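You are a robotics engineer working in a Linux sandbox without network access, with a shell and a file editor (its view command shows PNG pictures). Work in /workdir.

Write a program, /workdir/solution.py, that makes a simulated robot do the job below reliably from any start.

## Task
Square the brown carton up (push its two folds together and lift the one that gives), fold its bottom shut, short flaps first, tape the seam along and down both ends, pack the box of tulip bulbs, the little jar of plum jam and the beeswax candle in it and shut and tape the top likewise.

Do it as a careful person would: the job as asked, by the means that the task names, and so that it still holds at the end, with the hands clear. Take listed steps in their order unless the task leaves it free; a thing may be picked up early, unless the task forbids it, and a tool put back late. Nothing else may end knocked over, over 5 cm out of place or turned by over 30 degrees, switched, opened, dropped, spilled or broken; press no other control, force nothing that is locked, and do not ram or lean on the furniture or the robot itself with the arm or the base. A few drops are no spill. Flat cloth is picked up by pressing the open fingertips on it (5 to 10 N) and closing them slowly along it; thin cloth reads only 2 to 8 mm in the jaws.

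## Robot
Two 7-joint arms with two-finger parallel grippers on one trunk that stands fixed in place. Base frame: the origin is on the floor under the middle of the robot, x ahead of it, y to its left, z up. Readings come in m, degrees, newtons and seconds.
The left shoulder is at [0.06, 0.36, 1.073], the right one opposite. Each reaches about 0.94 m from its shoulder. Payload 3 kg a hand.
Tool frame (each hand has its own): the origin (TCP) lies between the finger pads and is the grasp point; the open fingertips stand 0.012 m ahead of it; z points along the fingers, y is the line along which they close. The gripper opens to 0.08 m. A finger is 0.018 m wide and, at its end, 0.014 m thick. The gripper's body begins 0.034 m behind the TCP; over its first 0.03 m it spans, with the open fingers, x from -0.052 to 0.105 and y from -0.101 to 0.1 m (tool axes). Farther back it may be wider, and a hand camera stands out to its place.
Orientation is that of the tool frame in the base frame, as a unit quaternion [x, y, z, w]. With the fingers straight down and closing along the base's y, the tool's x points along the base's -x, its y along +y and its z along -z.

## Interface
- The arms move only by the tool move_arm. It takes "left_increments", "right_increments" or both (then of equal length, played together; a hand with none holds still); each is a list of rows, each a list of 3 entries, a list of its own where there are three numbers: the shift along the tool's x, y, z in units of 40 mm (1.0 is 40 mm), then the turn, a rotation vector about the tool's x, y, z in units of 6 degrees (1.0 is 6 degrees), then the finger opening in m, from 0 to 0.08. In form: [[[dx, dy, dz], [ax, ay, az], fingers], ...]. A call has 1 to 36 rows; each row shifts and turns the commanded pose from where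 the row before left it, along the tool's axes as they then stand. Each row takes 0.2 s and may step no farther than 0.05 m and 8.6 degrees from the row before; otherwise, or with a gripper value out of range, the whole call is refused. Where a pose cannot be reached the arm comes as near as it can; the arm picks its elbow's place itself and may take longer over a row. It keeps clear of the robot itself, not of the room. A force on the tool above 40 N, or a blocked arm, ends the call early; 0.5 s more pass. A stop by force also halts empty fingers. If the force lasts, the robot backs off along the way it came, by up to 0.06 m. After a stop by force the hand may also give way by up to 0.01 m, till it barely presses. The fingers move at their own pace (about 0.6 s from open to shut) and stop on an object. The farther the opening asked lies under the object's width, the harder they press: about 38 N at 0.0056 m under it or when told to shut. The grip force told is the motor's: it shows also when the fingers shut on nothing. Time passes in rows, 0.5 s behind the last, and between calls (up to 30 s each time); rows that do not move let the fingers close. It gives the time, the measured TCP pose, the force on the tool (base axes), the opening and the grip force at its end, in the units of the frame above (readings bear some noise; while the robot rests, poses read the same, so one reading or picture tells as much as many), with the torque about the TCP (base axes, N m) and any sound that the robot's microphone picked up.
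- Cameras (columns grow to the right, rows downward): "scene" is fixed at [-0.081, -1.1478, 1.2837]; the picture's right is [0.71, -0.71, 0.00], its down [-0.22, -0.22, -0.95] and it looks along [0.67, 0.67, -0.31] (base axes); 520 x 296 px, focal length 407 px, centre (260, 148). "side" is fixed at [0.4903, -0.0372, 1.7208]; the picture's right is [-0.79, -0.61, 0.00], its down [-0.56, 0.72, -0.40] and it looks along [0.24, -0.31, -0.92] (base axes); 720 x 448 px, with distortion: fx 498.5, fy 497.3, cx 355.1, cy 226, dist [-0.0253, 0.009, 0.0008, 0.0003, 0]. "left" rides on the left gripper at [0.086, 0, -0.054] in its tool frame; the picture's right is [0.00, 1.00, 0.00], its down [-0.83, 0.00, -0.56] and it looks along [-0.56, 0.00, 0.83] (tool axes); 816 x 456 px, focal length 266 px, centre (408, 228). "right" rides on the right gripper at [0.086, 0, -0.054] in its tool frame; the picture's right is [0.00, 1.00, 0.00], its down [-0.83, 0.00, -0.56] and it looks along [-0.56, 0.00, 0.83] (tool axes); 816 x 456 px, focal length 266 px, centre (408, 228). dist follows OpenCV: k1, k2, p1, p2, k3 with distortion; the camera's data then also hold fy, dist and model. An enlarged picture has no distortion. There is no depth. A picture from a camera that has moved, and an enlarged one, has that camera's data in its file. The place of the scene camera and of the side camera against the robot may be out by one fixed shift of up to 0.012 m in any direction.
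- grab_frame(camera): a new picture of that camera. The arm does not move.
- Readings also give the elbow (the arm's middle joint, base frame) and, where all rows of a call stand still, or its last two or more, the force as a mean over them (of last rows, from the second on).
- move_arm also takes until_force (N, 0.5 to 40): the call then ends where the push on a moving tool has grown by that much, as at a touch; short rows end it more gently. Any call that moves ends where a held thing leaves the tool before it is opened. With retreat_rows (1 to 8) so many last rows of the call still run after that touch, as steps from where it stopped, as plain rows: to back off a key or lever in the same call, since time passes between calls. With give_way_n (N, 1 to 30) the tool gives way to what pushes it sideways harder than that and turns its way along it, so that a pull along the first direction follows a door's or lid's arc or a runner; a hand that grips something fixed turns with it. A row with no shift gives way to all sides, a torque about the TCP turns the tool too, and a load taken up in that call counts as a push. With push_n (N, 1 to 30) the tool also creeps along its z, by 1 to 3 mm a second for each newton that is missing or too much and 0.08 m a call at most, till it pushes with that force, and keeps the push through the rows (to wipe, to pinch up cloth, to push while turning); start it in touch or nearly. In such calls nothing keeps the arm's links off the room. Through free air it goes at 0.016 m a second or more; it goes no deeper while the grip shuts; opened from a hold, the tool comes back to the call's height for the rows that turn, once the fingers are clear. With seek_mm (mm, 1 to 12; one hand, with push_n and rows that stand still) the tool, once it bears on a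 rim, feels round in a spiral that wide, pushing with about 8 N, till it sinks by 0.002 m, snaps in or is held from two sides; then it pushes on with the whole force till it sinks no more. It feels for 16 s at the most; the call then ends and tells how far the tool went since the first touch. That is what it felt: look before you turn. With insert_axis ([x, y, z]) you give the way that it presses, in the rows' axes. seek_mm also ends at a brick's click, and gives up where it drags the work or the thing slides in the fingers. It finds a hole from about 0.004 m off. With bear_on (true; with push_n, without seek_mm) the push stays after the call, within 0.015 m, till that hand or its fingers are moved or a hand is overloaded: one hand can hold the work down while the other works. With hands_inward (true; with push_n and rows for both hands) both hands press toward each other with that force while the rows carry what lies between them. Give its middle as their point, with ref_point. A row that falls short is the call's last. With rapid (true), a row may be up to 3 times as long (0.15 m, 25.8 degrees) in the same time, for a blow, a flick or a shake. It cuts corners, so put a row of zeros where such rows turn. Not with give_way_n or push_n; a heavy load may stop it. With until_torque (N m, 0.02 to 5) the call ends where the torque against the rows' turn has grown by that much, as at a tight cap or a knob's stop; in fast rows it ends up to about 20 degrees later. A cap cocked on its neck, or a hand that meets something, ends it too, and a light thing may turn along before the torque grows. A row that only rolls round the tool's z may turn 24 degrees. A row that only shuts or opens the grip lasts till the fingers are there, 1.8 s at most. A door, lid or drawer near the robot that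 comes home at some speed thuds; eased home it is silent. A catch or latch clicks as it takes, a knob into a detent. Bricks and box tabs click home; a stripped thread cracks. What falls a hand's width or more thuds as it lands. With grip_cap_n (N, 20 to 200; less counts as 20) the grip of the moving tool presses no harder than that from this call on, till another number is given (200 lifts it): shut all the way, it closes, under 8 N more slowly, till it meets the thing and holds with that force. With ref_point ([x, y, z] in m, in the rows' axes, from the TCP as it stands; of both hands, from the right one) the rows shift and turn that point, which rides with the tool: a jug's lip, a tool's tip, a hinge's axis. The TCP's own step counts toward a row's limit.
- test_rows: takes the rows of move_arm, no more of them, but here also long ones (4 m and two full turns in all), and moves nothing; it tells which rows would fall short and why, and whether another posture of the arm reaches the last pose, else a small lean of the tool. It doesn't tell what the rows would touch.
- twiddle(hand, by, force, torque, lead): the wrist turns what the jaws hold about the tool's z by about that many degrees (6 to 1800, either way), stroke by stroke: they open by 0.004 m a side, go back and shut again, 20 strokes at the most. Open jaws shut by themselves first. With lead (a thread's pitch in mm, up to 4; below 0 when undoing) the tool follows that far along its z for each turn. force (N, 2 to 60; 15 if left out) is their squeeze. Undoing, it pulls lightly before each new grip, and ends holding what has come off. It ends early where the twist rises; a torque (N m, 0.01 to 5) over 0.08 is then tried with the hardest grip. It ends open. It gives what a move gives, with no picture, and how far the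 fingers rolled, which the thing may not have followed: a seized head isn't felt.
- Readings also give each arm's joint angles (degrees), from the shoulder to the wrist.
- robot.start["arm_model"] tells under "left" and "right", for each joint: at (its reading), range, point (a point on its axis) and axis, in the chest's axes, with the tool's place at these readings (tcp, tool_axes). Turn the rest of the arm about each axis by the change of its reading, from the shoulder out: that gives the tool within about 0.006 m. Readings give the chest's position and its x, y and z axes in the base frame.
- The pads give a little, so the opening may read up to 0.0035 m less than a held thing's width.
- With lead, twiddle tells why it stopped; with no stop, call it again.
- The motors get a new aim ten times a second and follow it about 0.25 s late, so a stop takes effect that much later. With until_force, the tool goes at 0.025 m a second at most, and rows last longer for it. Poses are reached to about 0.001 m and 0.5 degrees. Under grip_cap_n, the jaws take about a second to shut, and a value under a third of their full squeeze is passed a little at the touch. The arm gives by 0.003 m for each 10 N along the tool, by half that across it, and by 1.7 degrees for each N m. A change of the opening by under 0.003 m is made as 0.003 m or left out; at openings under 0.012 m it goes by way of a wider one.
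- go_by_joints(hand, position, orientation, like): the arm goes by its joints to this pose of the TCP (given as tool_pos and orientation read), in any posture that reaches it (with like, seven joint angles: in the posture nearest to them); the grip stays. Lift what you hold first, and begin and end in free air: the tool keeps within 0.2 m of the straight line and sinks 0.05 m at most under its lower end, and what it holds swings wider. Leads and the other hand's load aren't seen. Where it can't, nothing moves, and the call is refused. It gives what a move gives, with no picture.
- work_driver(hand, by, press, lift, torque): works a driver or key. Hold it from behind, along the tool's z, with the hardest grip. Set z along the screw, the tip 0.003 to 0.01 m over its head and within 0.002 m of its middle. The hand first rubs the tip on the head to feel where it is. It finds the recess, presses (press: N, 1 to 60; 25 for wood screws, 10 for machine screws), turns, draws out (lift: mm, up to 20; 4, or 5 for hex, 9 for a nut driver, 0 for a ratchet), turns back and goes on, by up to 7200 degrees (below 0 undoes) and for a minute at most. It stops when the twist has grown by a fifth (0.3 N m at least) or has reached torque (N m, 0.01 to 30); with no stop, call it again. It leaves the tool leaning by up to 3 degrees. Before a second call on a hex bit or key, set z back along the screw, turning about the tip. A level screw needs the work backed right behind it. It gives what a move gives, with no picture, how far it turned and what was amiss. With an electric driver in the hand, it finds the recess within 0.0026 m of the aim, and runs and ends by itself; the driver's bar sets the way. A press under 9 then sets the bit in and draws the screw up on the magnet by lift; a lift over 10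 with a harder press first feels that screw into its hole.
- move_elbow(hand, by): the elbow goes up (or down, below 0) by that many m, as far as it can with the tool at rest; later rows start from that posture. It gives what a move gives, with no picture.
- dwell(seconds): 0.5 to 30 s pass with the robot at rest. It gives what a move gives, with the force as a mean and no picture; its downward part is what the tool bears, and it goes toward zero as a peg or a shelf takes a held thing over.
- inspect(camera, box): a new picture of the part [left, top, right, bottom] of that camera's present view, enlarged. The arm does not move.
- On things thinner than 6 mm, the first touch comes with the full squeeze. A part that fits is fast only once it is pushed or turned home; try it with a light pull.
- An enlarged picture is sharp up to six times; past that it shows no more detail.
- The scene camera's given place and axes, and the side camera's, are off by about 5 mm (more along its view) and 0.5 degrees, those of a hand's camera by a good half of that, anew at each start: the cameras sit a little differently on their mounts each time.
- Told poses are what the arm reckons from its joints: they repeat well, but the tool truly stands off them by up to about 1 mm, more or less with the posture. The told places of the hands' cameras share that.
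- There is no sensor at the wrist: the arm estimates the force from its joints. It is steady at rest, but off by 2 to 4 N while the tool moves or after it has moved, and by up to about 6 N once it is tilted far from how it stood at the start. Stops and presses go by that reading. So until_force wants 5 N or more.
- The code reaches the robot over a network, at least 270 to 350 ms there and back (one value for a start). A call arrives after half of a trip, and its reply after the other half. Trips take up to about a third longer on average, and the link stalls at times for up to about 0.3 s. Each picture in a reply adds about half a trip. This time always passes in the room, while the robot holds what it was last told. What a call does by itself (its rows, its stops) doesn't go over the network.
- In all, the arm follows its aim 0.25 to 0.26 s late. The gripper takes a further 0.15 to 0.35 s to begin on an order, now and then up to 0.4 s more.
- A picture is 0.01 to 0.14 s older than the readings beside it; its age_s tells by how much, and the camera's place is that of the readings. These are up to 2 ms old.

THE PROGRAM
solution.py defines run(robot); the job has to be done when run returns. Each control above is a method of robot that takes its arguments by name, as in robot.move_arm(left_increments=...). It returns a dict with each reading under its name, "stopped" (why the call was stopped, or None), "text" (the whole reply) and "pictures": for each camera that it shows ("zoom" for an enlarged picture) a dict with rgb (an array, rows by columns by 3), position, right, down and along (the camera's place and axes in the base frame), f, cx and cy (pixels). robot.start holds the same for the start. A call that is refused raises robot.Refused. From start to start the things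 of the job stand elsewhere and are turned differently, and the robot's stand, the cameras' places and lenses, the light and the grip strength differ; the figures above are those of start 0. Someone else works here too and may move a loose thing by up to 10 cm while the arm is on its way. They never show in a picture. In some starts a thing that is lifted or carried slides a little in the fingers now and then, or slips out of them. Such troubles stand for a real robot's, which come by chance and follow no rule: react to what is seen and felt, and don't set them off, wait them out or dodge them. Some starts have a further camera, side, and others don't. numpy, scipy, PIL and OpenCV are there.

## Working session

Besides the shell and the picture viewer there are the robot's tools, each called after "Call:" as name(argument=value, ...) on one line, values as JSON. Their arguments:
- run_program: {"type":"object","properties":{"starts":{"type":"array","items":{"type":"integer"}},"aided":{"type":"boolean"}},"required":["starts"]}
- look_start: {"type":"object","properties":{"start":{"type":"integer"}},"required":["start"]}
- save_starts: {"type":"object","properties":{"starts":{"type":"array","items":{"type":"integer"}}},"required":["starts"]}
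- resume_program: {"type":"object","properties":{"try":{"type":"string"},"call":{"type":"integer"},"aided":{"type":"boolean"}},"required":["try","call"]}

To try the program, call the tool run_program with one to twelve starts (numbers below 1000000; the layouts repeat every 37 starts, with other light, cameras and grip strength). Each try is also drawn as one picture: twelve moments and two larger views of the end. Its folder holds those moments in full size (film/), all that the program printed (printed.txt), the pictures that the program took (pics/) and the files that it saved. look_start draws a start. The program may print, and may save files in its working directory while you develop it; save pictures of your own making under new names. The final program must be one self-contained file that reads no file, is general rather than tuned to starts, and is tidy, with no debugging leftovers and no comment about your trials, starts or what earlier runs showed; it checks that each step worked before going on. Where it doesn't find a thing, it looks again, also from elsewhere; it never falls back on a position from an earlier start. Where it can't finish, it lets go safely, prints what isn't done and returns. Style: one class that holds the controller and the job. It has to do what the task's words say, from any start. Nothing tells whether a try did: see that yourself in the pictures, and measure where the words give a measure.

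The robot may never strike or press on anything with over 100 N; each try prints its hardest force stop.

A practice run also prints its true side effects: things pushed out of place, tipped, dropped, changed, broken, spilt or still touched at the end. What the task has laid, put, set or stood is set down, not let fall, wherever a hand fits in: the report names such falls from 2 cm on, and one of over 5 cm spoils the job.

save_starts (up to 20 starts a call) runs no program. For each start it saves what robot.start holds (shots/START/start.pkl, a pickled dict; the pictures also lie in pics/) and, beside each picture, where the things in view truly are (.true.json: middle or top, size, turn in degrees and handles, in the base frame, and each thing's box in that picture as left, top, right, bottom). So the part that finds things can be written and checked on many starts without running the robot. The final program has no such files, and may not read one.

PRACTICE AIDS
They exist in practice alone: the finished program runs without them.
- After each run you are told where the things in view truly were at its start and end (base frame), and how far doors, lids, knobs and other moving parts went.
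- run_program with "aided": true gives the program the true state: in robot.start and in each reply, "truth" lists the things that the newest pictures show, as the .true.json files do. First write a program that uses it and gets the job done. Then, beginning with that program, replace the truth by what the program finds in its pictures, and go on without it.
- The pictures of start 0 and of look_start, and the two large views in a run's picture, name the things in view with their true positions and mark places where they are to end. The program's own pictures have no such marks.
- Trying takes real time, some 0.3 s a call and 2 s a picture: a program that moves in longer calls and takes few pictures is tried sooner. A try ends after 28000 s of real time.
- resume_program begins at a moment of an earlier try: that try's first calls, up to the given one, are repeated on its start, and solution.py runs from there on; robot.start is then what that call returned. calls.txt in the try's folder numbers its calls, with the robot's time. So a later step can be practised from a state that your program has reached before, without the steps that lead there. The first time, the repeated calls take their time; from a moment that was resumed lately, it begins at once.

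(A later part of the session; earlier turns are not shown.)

Call:
run_program(starts=[3,26], aided=true)

```text
start 3: the program crashed; ended at 87 s after 39 calls; force stops 0; side effects: none; picture: runs/048_start3/film.png
truly, at the start (base frame, m): brown carton middle [0.711, -0.308, 0.772], turned -47.0 degrees; box of tulip bulbs middle [0.587, 0.0, 0.791], turned -97.0 degrees; brown carton inside top [0.681, -0.337, 0.843], turned -47.0 degrees; little jar of plum jam middle [0.675, -0.534, 0.804], turned -92.0 degrees; beeswax candle middle [0.702, -0.065, 0.797], turned -111.0 degrees; brown carton left bottom flap middle [0.632, -0.341, 0.778], turned to 0.0 degrees (shut 90.0, open 0.0); brown carton front bottom flap middle [0.65, -0.366, 0.772], turned to 0.0 degrees (shut 90.0, open 0.0); brown carton left top flap middle [0.749, -0.231, 0.778], turned to 0.0 degrees (shut 90.0, open 0.0); brown carton left wall middle [0.69, -0.286, 0.778], turned to 2.0 degrees (shut 90.0, open 0.0); brown carton front top flap middle [0.772, -0.25, 0.772], turned to 0.0 degrees (shut 90.0, open 0.0); brown carton back bottom flap middle [0.747, -0.467, 0.781], turned to 0.0 degrees (shut 90.0, open 0.0); teal tape gun middle [0.731, -0.666, 0.799], turned 6.0 degrees; brown carton back wall middle [0.807, -0.41, 0.781], turned to 178.0 degrees (shut 90.0, open 0.0); checked napkin middle [0.969, 0.066, 0.807], its own corners [[1.05, -0.029, 0.783], [0.895, 0.105, 0.775], [1.008, 0.147, 0.775], [1.03, 0.123, 0.775]], 23% lying open
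truly, at the end (base frame, m): brown carton middle [0.676, -0.12, 0.772], turned -90.0 degrees; box of tulip bulbs middle [0.581, -0.539, 0.791], turned 135.0 degrees; brown carton inside top [0.634, -0.119, 0.843], turned -90.0 degrees; little jar of plum jam middle [0.675, -0.534, 0.804], turned -92.0 degrees; beeswax candle middle [0.73, -0.559, 0.797], turned 110.0 degrees; brown carton right wall middle [0.675, -0.29, 0.774], turned to 2.0 degrees (shut 90.0, open 0.0); brown carton left wall middle [0.676, -0.09, 0.778], turned to 2.0 degrees (shut 90.0, open 0.0); brown carton right top flap middle [0.755, -0.29, 0.774], turned to -0.0 degrees (shut 90.0, open 0.0); brown carton back wall middle [0.676, -0.26, 0.781], turned to 178.0 degrees (shut 90.0, open 0.0); brown carton left bottom flap middle [0.597, -0.089, 0.778], turned to 0.0 degrees (shut 90.0, open 0.0); brown carton right bottom flap middle [0.595, -0.289, 0.774], turned to -0.0 degrees (shut 90.0, open 0.0); brown carton left top flap middle [0.756, -0.09, 0.778], turned to 0.0 degrees (shut 90.0, open 0.0); brown carton back top flap middle [0.759, -0.26, 0.781], turned to 0.0 degrees (shut 90.0, open 0.0); brown carton back bottom flap middle [0.592, -0.259, 0.781], turned to 0.0 degrees (shut 90.0, open 0.0); brown carton front bottom flap middle [0.592, -0.119, 0.772], turned to 0.0 degrees (shut 90.0, open 0.0); brown carton front top flap middle [0.76, -0.12, 0.772], turned to 0.0 degrees (shut 90.0, open 0.0)
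truly, parts that move: brown carton left bottom flap turns from 90 (shut) to 0 (open) degrees: 0 at the start, 0 to 0 on the way, 0 at the end; brown carton front bottom flap turns from 90 (shut) to 0 (open) degrees: 0 at the start, 0 to 0 on the way, 0 at the end; brown carton left top flap turns from 90 (shut) to 0 (open) degrees: 0 at the start, 0 to 0 on the way, 0 at the end; brown carton left wall turns from 90 (shut) to 0 (open) degrees: 2 at the start, 2 to 2 on the way, 2 at the end; brown carton front top flap turns from 90 (shut) to 0 (open) degrees: 0 at the start, 0 to 0 on the way, 0 at the end; brown carton back bottom flap turns from 90 (shut) to 0 (open) degrees: 0 at the start, 0 to 0 on the way, 0 at the end; brown carton back wall turns from 90 (shut) to 0 (open) degrees: 178 at the start, 178 to 178 on the way, 178 at the end; brown carton back top flap turns from 90 (shut) to 0 (open) degrees: 0 at the start, 0 to 0 on the way, 0 at the end
Traceback (most recent call last):
  File "solution.py", line 876, in run
    (Aided if AIDED else Dev)(robot).go()
    ~~~~~~~~~~~~~~~~~~~~~~~~~~~~~~~~~~~^^
  File "solution.py", line 847, in go
    try: steps[i]()
         ~~~~~~~~^^
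  File "solution.py", line 445, in open_tube
    self.push_folds(extra)
    ~~~~~~~~~~~~~~~^^^^^^^
  File "solution.py", line 426, in push_folds
    self.move(*zip((left, right), hands(2, 0.008)), step=0.004, settle=1)
    ~~~~~~~~~^^^^^^^^^^^^^^^^^^^^^^^^^^^^^^^^^^^^^^^^^^^^^^^^^^^^^^^^^^^^
  File "solution.py", line 205, in move
    count = max(1, int(np.ceil(max(self.rows_between(*way[i:i + 2], step, spin) for way in ways.values()) - 1e-6)))
                               ~~~^^^^^^^^^^^^^^^^^^^^^^^^^^^^^^^^^^^^^^^^^^^^^^^^^^^^^^^^^^^^^^^^^^^^^^^
  File "solution.py", line 205, in <genexpr>
    count = max(1, int(np.ceil(max(self.rows_between(*way[i:i + 2], step, spin) for way in ways.values()) - 1e-6)))
                                   ~~~~~~~~~~~~~~~~~^^^^^^^^^^^^^^^^^^^^^^^^^^^
  File "solution.py", line 192, in rows_between
    return max(np.linalg.norm(end[0] - start[0]) / step, angle_between(start[1], end[1]) / spin)
                              ~~~~~~~^~~~~~~~~~
ValueError: setting an array element with a sequence. The requested array has an inhomogeneous shape after 1 dimensions. The detected shape was (3,) + inhomogeneous part.

start 26: the program ran to its end; ended at 74 s after 33 calls; force stops 0; side effects: none; picture: runs/048_start26/film.png
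truly, at the start (base frame, m): brown carton middle [0.64, -0.315, 0.772], turned -2.0 degrees; box of tulip bulbs middle [0.632, -0.01, 0.791], turned 91.0 degrees; brown carton inside top [0.638, -0.357, 0.843], turned -2.0 degrees; little jar of plum jam middle [0.68, -0.536, 0.804], turned -79.0 degrees; beeswax candle middle [0.73, -0.073, 0.797], turned -80.0 degrees; brown carton left bottom flap middle [0.606, -0.394, 0.778], turned to 0.0 degrees (shut 90.0, open 0.0); brown carton front bottom flap middle [0.636, -0.399, 0.772], turned to 0.0 degrees (shut 90.0, open 0.0); brown carton left wall middle [0.609, -0.314, 0.778], turned to 2.0 degrees (shut 90.0, open 0.0); brown carton left top flap middle [0.613, -0.234, 0.778], turned to 0.0 degrees (shut 90.0, open 0.0); brown carton front top flap middle [0.643, -0.232, 0.772], turned to 0.0 degrees (shut 90.0, open 0.0); brown carton back bottom flap middle [0.776, -0.405, 0.781], turned to 0.0 degrees (shut 90.0, open 0.0); brown carton back wall middle [0.779, -0.321, 0.781], turned to 178.0 degrees (shut 90.0, open 0.0); teal tape gun middle [0.744, -0.679, 0.799], turned 6.0 degrees
truly, at the end (base frame, m): brown carton middle [0.609, -0.205, 0.772], turned 0.0 degrees; box of tulip bulbs middle [0.79, -0.53, 0.791], turned 45.0 degrees; brown carton inside top [0.61, -0.247, 0.843], turned 0.0 degrees; little jar of plum jam middle [0.68, -0.536, 0.804], turned -79.0 degrees; beeswax candle middle [0.591, -0.53, 0.797], turned 160.0 degrees; brown carton back wall middle [0.749, -0.204, 0.781], turned to 178.0 degrees (shut 90.0, open 0.0); brown carton back top flap middle [0.749, -0.121, 0.78], turned to 0.5 degrees (shut 90.0, open 0.0); brown carton right top flap middle [0.779, -0.124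, 0.774], turned to -0.1 degrees (shut 90.0, open 0.0); brown carton back bottom flap middle [0.75, -0.288, 0.781], turned to 0.0 degrees (shut 90.0, open 0.0); brown carton front top flap middle [0.609, -0.121, 0.772], turned to 0.0 degrees (shut 90.0, open 0.0); brown carton left wall middle [0.579, -0.205, 0.778], turned to 2.0 degrees (shut 90.0, open 0.0); brown carton left top flap middle [0.579, -0.125, 0.778], turned to 0.0 degrees (shut 90.0, open 0.0); brown carton front bottom flap middle [0.61, -0.289, 0.772], turned to 0.0 degrees (shut 90.0, open 0.0); brown carton left bottom flap middle [0.58, -0.285, 0.778], turned to 0.0 degrees (shut 90.0, open 0.0); carton leaflet middle [1.066, -0.28, 0.903], turned -90.0 degrees; checked napkin middle [0.969, 0.066, 0.807], its own corners [[1.05, -0.029, 0.783], [0.895, 0.105, 0.775], [1.008, 0.147, 0.775], [1.03, 0.123, 0.775]], 23% lying open
truly, parts that move: brown carton left bottom flap turns from 90 (shut) to 0 (open) degrees: 0 at the start, 0 to 0 on the way, 0 at the end; brown carton front bottom flap turns from 90 (shut) to 0 (open) degrees: 0 at the start, 0 to 0 on the way, 0 at the end; brown carton left wall turns from 90 (shut) to 0 (open) degrees: 2 at the start, 2 to 2 on the way, 2 at the end; brown carton left top flap turns from 90 (shut) to 0 (open) degrees: 0 at the start, 0 to 0 on the way, 0 at the end; brown carton front top flap turns from 90 (shut) to 0 (open) degrees: 0 at the start, 0 to 0 on the way, 0 at the end; brown carton back bottom flap turns from 90 (shut) to 0 (open) degrees: 0 at the start, 0 to 0 on the way, 0 at the end; brown carton back wall turns from 90 (shut) to 0 (open) degrees: 178 at the start, 178 to 178 on the way, 178 at the end; brown carton back top flap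 turns from 90 (shut) to 0 (open) degrees: 0 at the start, 0 to 0.5 on the way, 0.5 at the end
```

```bash
cd /workdir; ./lg 048; ./lg 049 | tail -12
```

```text
runs/048_start26 runs/048_start3 04:24
04:24sed: read error on runs/048_start26: Is a directory
ls: cannot access 'runs/049_*': No such file or directory
sed: can't read /log.txt: No such file or directory
```

```bash
cd /workdir; cat > lg <<'EOF'
#!/bin/bash
# lg [run-glob|-] [sed] [width]
cd /workdir; if [ -z "$1" ] || [ "$1" = "-" ]; then ds=$(ls -d runs/* | tail -1); else ds=$(ls -d runs/$1); fi; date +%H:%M
for d in $ds; do echo $d; sed -e "${2:-s/a/a/}" $d/log.txt | cut -c1-${3:-200}; done
EOF
./lg 048_start3 's/ >>.*//' 110; ./lg 048_start26 | tail -5
```

```text
04:24
runs/048_start3
=== stage 0 survey call 0 real 0
#1 t1 survey>rise |L p(621 -41 1070) F(1 0 -2) g80.0 |R p(483 -456 1070) F(1 -1 0) g80.0
#2 t3 survey>travel |L p(550 -30 1100) F(2 -1 -1) g80.0 |R p(550 -520 1100) F(0 0 -1) g80.0
#3 t-1 find_all>look
#4 t-1 find_all>look
#5 t6 survey>travel |L p(450 300 1100) F(2 0 0) g80.0
=== stage 1 make_room call 5 real 6
#6 t10 pick>travel |R p(587 2 924) F(0 -1 1) g80.0
#7 t-1 find_thing>look
#8 t13 make_room>pick |R p(586 2 804) F(0 -1 1) g80.0
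#9 t15 pick>grip |R p(586 2 805) F(0 -1 0) g51.2
#10 t17 make_room>pick |R p(586 1 889) F(0 -0 -1) g51.2
#11 t23 make_room>travel |R p(582 -541 888) F(2 0 -0) g51.2
#12 t25 make_room>set_down |R p(581 -542 824) F(0 -0 -0) g51.2
#13 t27 make_room>set_down |R p(582 -541 805) F(1 -1 1) g51.2 STOP row 6 (right hand): the force on the tool c
#14 t29 set_down>grip |R p(582 -541 804) F(1 -1 1) g65.0
#15 t30 make_room>rise |R p(581 -542 940) F(0 -1 1) g65.0
#16 t35 pick>travel |R p(702 -65 937) F(1 0 -0) g80.0
#17 t-1 find_thing>look
#18 t37 make_room>pick |R p(703 -63 818) F(1 -1 2) g80.0
#19 t40 pick>grip |R p(702 -64 817) F(0 -1 0) g47.4
#20 t42 make_room>pick |R p(702 -64 901) F(0 -0 -2) g47.4
#21 t48 make_room>travel |R p(731 -562 901) F(2 -1 -1) g47.0
#22 t50 make_room>set_down |R p(731 -562 836) F(0 0 0) g47.0
#23 t52 make_room>set_down |R p(732 -562 818) F(1 -1 1) g47.0 STOP row 6 (right hand): the force on the tool c
#24 t54 set_down>grip |R p(732 -562 818) F(1 -1 2) g61.1
#25 t55 make_room>rise |R p(731 -561 940) F(-0 -1 -1) g61.1
=== stage 2 lay_flat call 25 real 59
#26 t58 lay_flat>travel |R p(757 -360 912) F(0 -2 -0) g80.0
#27 t59 lay_flat>slide |R p(757 -359 802) F(1 -2 0) g80.0
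#28 t61 lay_flat>slide |R p(758 -359 796) F(-5 -0 16) g80.0
#29 t66 lay_flat>slide |R p(678 -191 795) F(4 -5 14) g80.0
#30 t68 lay_flat>slide |R p(674 -190 1012) F(1 -1 -1) g80.0
#31 t-1 find_flat>look
#32 t73 lay_flat>travel |L p(599 -114 912) F(3 -0 -1) g30.1 |R p(764 -288 913) F(0 -2 1) g30.4
#33 t75 lay_flat>slide |L p(599 -114 802) F(1 0 -1) g30.1 |R p(763 -289 803) F(1 0 0) g30.4
#34 t77 lay_flat>slide |L p(599 -114 791) F(-1 3 8) g30.1 |R p(764 -288 795) F(-2 -2 11) g30.7
#35 t81 lay_flat>slide |L p(676 -71 792) F(2 -0 8) g29.8 |R p(679 -310 794) F(4 -2 12) g29.8
#36 t83 lay_flat>slide |L p(675 -70 1011) F(3 0 -2) g30.1 |R p(676 -310 1012) F(0 -1 1) g30.4
#37 t-1 find_flat>look
=== stage 3 open_tube call 37 real 91
#38 t85 push_folds>travel |L p(675 8 885) F(1 -0 0) g0.0 |R p(676 -385 886) F(1 -1 1) g0.0
#39 t87 open_tube>push_folds |L p(676 8 799) F(2 -0 1) g0.0 |R p(677 -384 800) F(-0 0 0) g0.0
#30 t68 lay_flat>slide |R p(673 -190 1012) F(-2 -3 -0) g79.8 >> (609 -205 772) y0.0 t0 w2 b[0 ? 0 0]
#31 t-1 find_flat>look
#32 t73 lay_flat>travel |L p(598 20 1050) F(1 -0 -0) g29.9 |R p(755 -177 949) F(-4 -2 1) g29.6 TXT left hand out of reach, approached as far as the arm can: row 15 (row 15: the arm would meet the othe
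FAILED a pose was out of reach [28.7, 16.2, 4.7, 100.3, -4.2, 63.6, 35.4] [2.0, 37.1, 16.9, 84.9, -14.8, 57.9, -92.1]
#33 t-1 _run_module_as_main>_run_code
```

```bash
cd /workdir && ls && cat src/a_head.py src/b_motion.py
```

```text
build.py
e1.py
k1.py
k2.py
k3.py
kin.py
lg
lib0.py
mont.py
packopt.py
pics
po2.py
po3.py
po4.py
runs
shots
solution.py
src
start0
tmp
truth.py
viz.py
"""Makes up a flat carton, packs it and tapes it shut, with two arms and their hand cameras.

A pose is (position, rotation matrix, finger opening) of a tool in the base frame.
The carton's axes are `a` along its long walls and `n` across them.
"""
import itertools
import re

import cv2
import numpy as np
from scipy.optimize import least_squares
from scipy.spatial.transform import Rotation, Slerp

HANDS = ("left", "right")
UP = np.array([0.0, 0.0, 1.0])
TABLE = 0.77
OPEN = 0.08
TIP = 0.012                         # the fingertips stand this far ahead of the TCP

# The carton: wall middles from its centre, flap length, card thickness, hinge heights.
HALF_A, HALF_N, FLAP, CARD = 0.1018, 0.0717, 0.071, 0.003
LONG_WALL, SHORT_WALL = 0.2, 0.14
RIM_BOTTOM_UP, RIM_UPRIGHT, SHORT_DROP = 0.167, 0.098, 0.004
FLOOR = 0.0075

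# Places where both arms reach well.
FLAT_PLACE, FLAT_YAW = np.array([0.675, -0.19, TABLE]), -90.0
WORK_PLACE, STAND_YAW, TAPE_YAW = np.array([0.648, -0.135, TABLE]), -80.0, -20.0
WORK_EDGE = -0.47                   # loose things wait to the right of this line

TULIPS, JAR, CANDLE, GUN = "box of tulip bulbs", "jar of plum jam", "beeswax candle", "tape gun"
# Half length, half width, corner radius and height of each loose thing.
SHAPES = {TULIPS: (0.045, 0.026, 0.0, 0.042), JAR: (0.027, 0.027, 0.027, 0.068),
          CANDLE: (0.024, 0.024, 0.024, 0.054), GUN: (0.154, 0.063, 0.02, 0.058)}
# The hand is longer than the carton, so it goes in diagonally and tilted. For each good: its
# place along a and n, the hand's heading from a, its roll and pitch, and how deep it grips.
PACKING = {TULIPS: (0.049, 0.005, -61, 17, 22, 0.016), JAR: (-0.056, 0.031, 66, 17, 15, 0.020),
           CANDLE: (-0.044, -0.030, -67, -17, 14, 0.016)}

GUN_GRIP = np.array([-0.035, -0.017, 0.03])     # on the handle, from the middle of the gun's foot
ROLLER = np.array([-0.175, -0.033, 0.0])        # the roller's axle in the frame of the tool that holds it


def unit(v):
    return np.asarray(v, float) / np.linalg.norm(v)


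def turn(axis, degrees):
    return Rotation.from_rotvec(unit(axis) * np.radians(degrees)).as_matrix()


def heading(yaw):
    return np.array([np.cos(np.radians(yaw)), np.sin(np.radians(yaw)), 0.0])


def axes(yaw):
    return heading(yaw), heading(yaw + 90)


def wrap(degrees, period=360):
    return (degrees + period / 2) % period - period / 2


def frame(z, x):
    """The rotation whose z axis is z and whose x axis lies nearest to x."""
    z = unit(z)
    x = unit(x - z * (x @ z))
    return np.column_stack([x, np.cross(z, x), z])


def leaning(toward, lean, camera):
    """Fingers down, the wrist leaning `toward` a side by `lean` degrees, the camera on side `camera`."""
    return frame(-UP * np.cos(np.radians(lean)) - toward * np.sin(np.radians(lean)), camera)


def by_tip(tip, rotation, gap):
    return tip - rotation[:, 2] * TIP, rotation, gap


def shifted(pose, by):
    return (pose[0] + by, *pose[1:])


def spaced(first, last, step=10):
    return np.linspace(first, last, int(np.ceil(abs(last - first) / step)) + 1)


def angle_between(first, second):
    return np.degrees(Rotation.from_matrix(first.T @ second).magnitude())


def block_distance(points, middle, yaw, shape):
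    """How far the points lie outside an upright block with rounded corners."""
    half_a, half_n, radius, height = shape
    local = np.abs((points - middle) @ np.column_stack(axes(yaw))) - [half_a - radius, half_n - radius]
    sideways = np.linalg.norm(np.maximum(local, 0), axis=-1) + np.minimum(local.max(-1), 0) - radius
    return np.maximum(sideways, points[..., 2] - TABLE - height)


def hand_underside(gap):
    """Points of the hand that could meet something below it, in the tool frame."""
    fingers = [(x, s * (gap / 2 + y), z) for x in (-0.009, 0.009) for s in (-1, 1)
               for y, z in ((0, TIP), (0.014, TIP), (0.025, -0.021))]
    body = [(x, y, -0.034) for x in (-0.02, 0.02) for y in np.linspace(-0.102, 0.102, 9)]
    fittings = [(x, y, -0.043) for x in (-0.052, 0.075, 0.103) for y in (-0.02, 0.02)]
    return np.array(fingers + body + fittings)


class CartonPacker:
    """The controller and the job. A step that fails raises RuntimeError."""

    def __init__(self, robot):
        self.robot = robot
        self.state = robot.start
        self.arms = {hand: self.arm_model(hand) for hand in HANDS}
        self.aim = {hand: (*self.pose(hand), OPEN) for hand in HANDS}
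        self.held = None                # what the right hand holds
        self.heard = ""
        self.things = {}                # name: (middle of its foot, yaw)
        self.middle = self.yaw = None   # the carton's foot
        self.rim = None                 # height of the upper long flaps' hinges
        self.flaps = {}                 # the upper flaps' angles by outward direction; inward is positive
        self.mount = {hand: np.zeros(6) for hand in HANDS}

    # ---------------------------------------------------------------- arms

    def arm_model(self, hand):
        model, chest = self.state["arm_model"][hand], np.array(self.state["chest position"])
        return {"at": np.radians(model["at"]), "range": np.radians(model["range"]).T,
                "point": np.array(model["point"]) + chest, "axis": np.array([unit(x) for x in model["axis"]]),
                "tcp": np.array(model["tcp"]) + chest,
                "tool": Rotation.from_matrix(np.array(model["tool_axes"]).T).as_matrix()}

    def pose(self, hand):
        return (np.array(self.state[hand + "_tool_pos"], float),
                Rotation.from_quat(self.state[hand + "_orientation"]).as_matrix())

    def force(self, hand):
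        return np.array(self.state[hand + "_wrist_force"], float)

    def gap(self, hand):
        return self.state[hand + "_finger_gap"]

    def joints(self, hand):
        return np.radians(self.state[hand + "_joint angles"])

    def forward(self, hand, joints):
        """The tool's position and rotation at these joint angles, and the Jacobian."""
        arm = self.arms[hand]
        turns = Rotation.from_rotvec(arm["axis"] * (joints - arm["at"])[:, None]).as_matrix()
        rotation, shift = np.eye(3), np.zeros(3)
        points, directions = np.zeros((7, 3)), np.zeros((7, 3))
        for i in range(7):
            points[i], directions[i] = rotation @ arm["point"][i] + shift, rotation @ arm["axis"][i]
            shift = shift + rotation @ (arm["point"][i] - turns[i] @ arm["point"][i])
            rotation = rotation @ turns[i]
        tcp = rotation @ arm["tcp"] + shift
        return tcp, rotation @ arm["tool"], np.vstack([np.cross(directions, tcp - points).T, 0.3 * directions.T])

    def solve(self, hand, pose, joints, rounds=40):
        """Joint angles for the pose, away from the joints' ends, and how strained they are."""
        low, high = self.arms[hand]["range"]
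        for left in range(rounds, 0, -1):
            position, rotation, jacobian = self.forward(hand, joints)
            error = np.r_[pose[0] - position, 0.3 * Rotation.from_matrix(pose[1] @ rotation.T).as_rotvec()]
            inverse = jacobian.T @ np.linalg.inv(jacobian @ jacobian.T + 2e-4 * np.eye(6))
            change = inverse @ error
            if left > 8:
                pull = -0.6 * ((2 * joints - low - high) / (high - low)) ** 5
                pull[2] -= 0.08 * joints[2]
                change += pull - inverse @ (jacobian @ pull)
            joints = np.clip(joints + change * min(1, 0.3 / (np.abs(change).max() + 1e-9)), low, high)
        strain = np.sum(((2 * joints - low - high) / (high - low)) ** 6) + 0.1 * abs(joints[2]) + 0.3 * (joints[5] < 0)
        return joints, strain + 1000 * np.linalg.norm(error)

    def posture(self, hand, pose, then=(), forearm=(0, 80, -80)):
        """The least strained posture for the pose, from which the poses `then` can be followed."""
        reach = pose[0] - self.arms[hand]["point"][0]
        swing = np.degrees(np.arctan2(reach[1], reach[0])) * self.arms[hand]["axis"][0, 2]
        options = []
        for twist, roll in itertools.product(forearm, (-45, 60, -150)):
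            first, strain = self.solve(hand, pose, np.radians([swing, 30, 0, 100, twist, 60, roll]))
            joints = first
            for later in then if strain < 3 else ():
                joints, later_strain = self.solve(hand, later, joints, 20)
                strain = max(strain, later_strain)
            options.append((strain, first))
        return min(options, key=lambda option: option[0])

    @staticmethod
    def rows_between(start, end, step, spin):
        return max(np.linalg.norm(end[0] - start[0]) / step, angle_between(start[1], end[1]) / spin)

    def move(self, left=None, right=None, step=0.04, spin=8.0, settle=0, **options):
        """Straight moves through a pose or a list of poses for each hand, the hands in step.

        A row goes `step` m and `spin` degrees at most. Returns whether it ended at an asked-for touch.
        """
        given = {hand: [way] if isinstance(way, tuple) else list(way)
                 for hand, way in zip(HANDS, (left, right)) if way is not None}
        length = max(map(len, given.values()))
        ways = {hand: [self.aim[hand]] + way + way[-1:] * (length - len(way)) for hand, way in given.items()}
        path = {hand: [] for hand in ways}
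        for i in range(length):
            count = max(1, int(np.ceil(max(self.rows_between(*way[i:i + 2], step, spin) for way in ways.values()) - 1e-6)))
            for hand, way in ways.items():
                (start, rotation, _), (end, final, gap) = way[i:i + 2]
                twist = Rotation.from_matrix(rotation.T @ final).as_rotvec()
                path[hand] += [(start + (end - start) * part, rotation @ Rotation.from_rotvec(twist * part).as_matrix(), gap)
                               for part in np.arange(1, count + 1) / count]
        return self.play({hand: poses + poses[-1:] * settle for hand, poses in path.items()}, options)

    def play(self, path, options):
        total = len(next(iter(path.values())))
        for first in range(0, total, 36):
            rows = {}
            for hand, poses in path.items():
                rows[hand + "_increments"] = [
                    [(before[1].T @ (after[0] - before[0]) / 0.04).tolist(),
                     (np.degrees(Rotation.from_matrix(before[1].T @ after[1]).as_rotvec()) / 6).tolist(), float(after[2])]
                    for before, after in zip([self.aim[hand]] + poses[first:first + 35], poses[first:first + 36])]
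            self.state = self.robot.move_arm(**rows, **options)
            text, stop = self.state["text"], self.state["stopped"]
            self.heard += " ".join(re.findall(r"heard: .*", text))
            self.aim.update({hand: poses[first:first + 36][-1] for hand, poses in path.items()})
            if stop:
                self.aim = {hand: (*self.pose(hand), self.aim[hand][2]) for hand in HANDS}
                if "as was asked" in stop:
                    return True
                if "left the tool" in stop and self.held is None:
                    done = first + int(re.search(r"row (\d+)", stop).group(1)) - 1
                    return self.move(**{hand: poses[min(done, total - 1):] for hand, poses in path.items()}, **options)
                raise RuntimeError(stop)
            if any(np.linalg.norm(self.pose(hand)[0] - self.aim[hand][0]) > 0.004 for hand in path) and "out of reach" in text:
                self.aim.update({hand: (*self.pose(hand), self.aim[hand][2]) for hand in path})
                raise RuntimeError("a pose was out of reach")
        return False

    def travel(self, left=None, right=None, pace=1.0):
        """A move through free air along the joints, so that the wrists wind the right way round.

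        Of a list of poses it goes to the first, in a posture that suits the others as well.
        """
        parts, curves, count = np.linspace(0, 1, 25), {}, 2
        for hand, way in zip(HANDS, (left, right)):
            if way is None:
                continue
            goal, *then = [way] if isinstance(way, tuple) else way
            start, end = self.joints(hand), self.posture(hand, goal, then)[1]
            positions, rotations, _ = map(np.array, zip(*[self.forward(hand, start + (end - start) * part) for part in parts]))
            for pose, index, share in ((self.aim[hand], 0, 1 - parts), (goal, -1, parts)):
                positions += np.outer(share, pose[0] - positions[index])
                twist = Rotation.from_matrix(pose[1] @ rotations[index].T).as_rotvec()
                rotations = Rotation.from_rotvec(np.outer(share, twist)).as_matrix() @ rotations
            positions[:, 2] = np.maximum(positions[:, 2], np.linspace(positions[0, 2], positions[-1, 2], 25))
            poses = list(zip(positions, rotations))
            rows = max(self.rows_between(*pair, 0.05 * pace, 8.5 * pace) for pair in zip(poses, poses[1:]))
            count = max(count, int(np.ceil(25 * rows)))
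            curves[hand] = positions, Slerp(parts, Rotation.from_matrix(rotations)), goal[2]
        times = np.linspace(0, 1, count + 1)[1:]
        self.move(step=0.05, spin=8.59, **{
            hand: [(np.array([np.interp(t, parts, column) for column in positions.T]), slerp(t).as_matrix(), gap) for t in times]
            for hand, (positions, slerp, gap) in curves.items()})

    def grip(self, hand, gap, **options):
        self.move(**{hand: (*self.aim[hand][:2], gap)}, **options)

    def rise(self, height, hands=HANDS):
        """Lifts the hands straight up till their TCPs are at least this high over the table."""
        lifts = {hand: TABLE + height - self.aim[hand][0][2] for hand in hands}
        ways = {hand: shifted(self.aim[hand], UP * lift) for hand, lift in lifts.items() if lift > 0.005}
        if ways:
            self.move(**ways)

    @staticmethod
    def rest_pose(hand):
        position = {"left": [0.45, 0.30, TABLE + 0.33], "right": [0.53, -0.48, TABLE + 0.33]}[hand]
        return np.array(position), frame(-UP, heading(180)), OPEN
```

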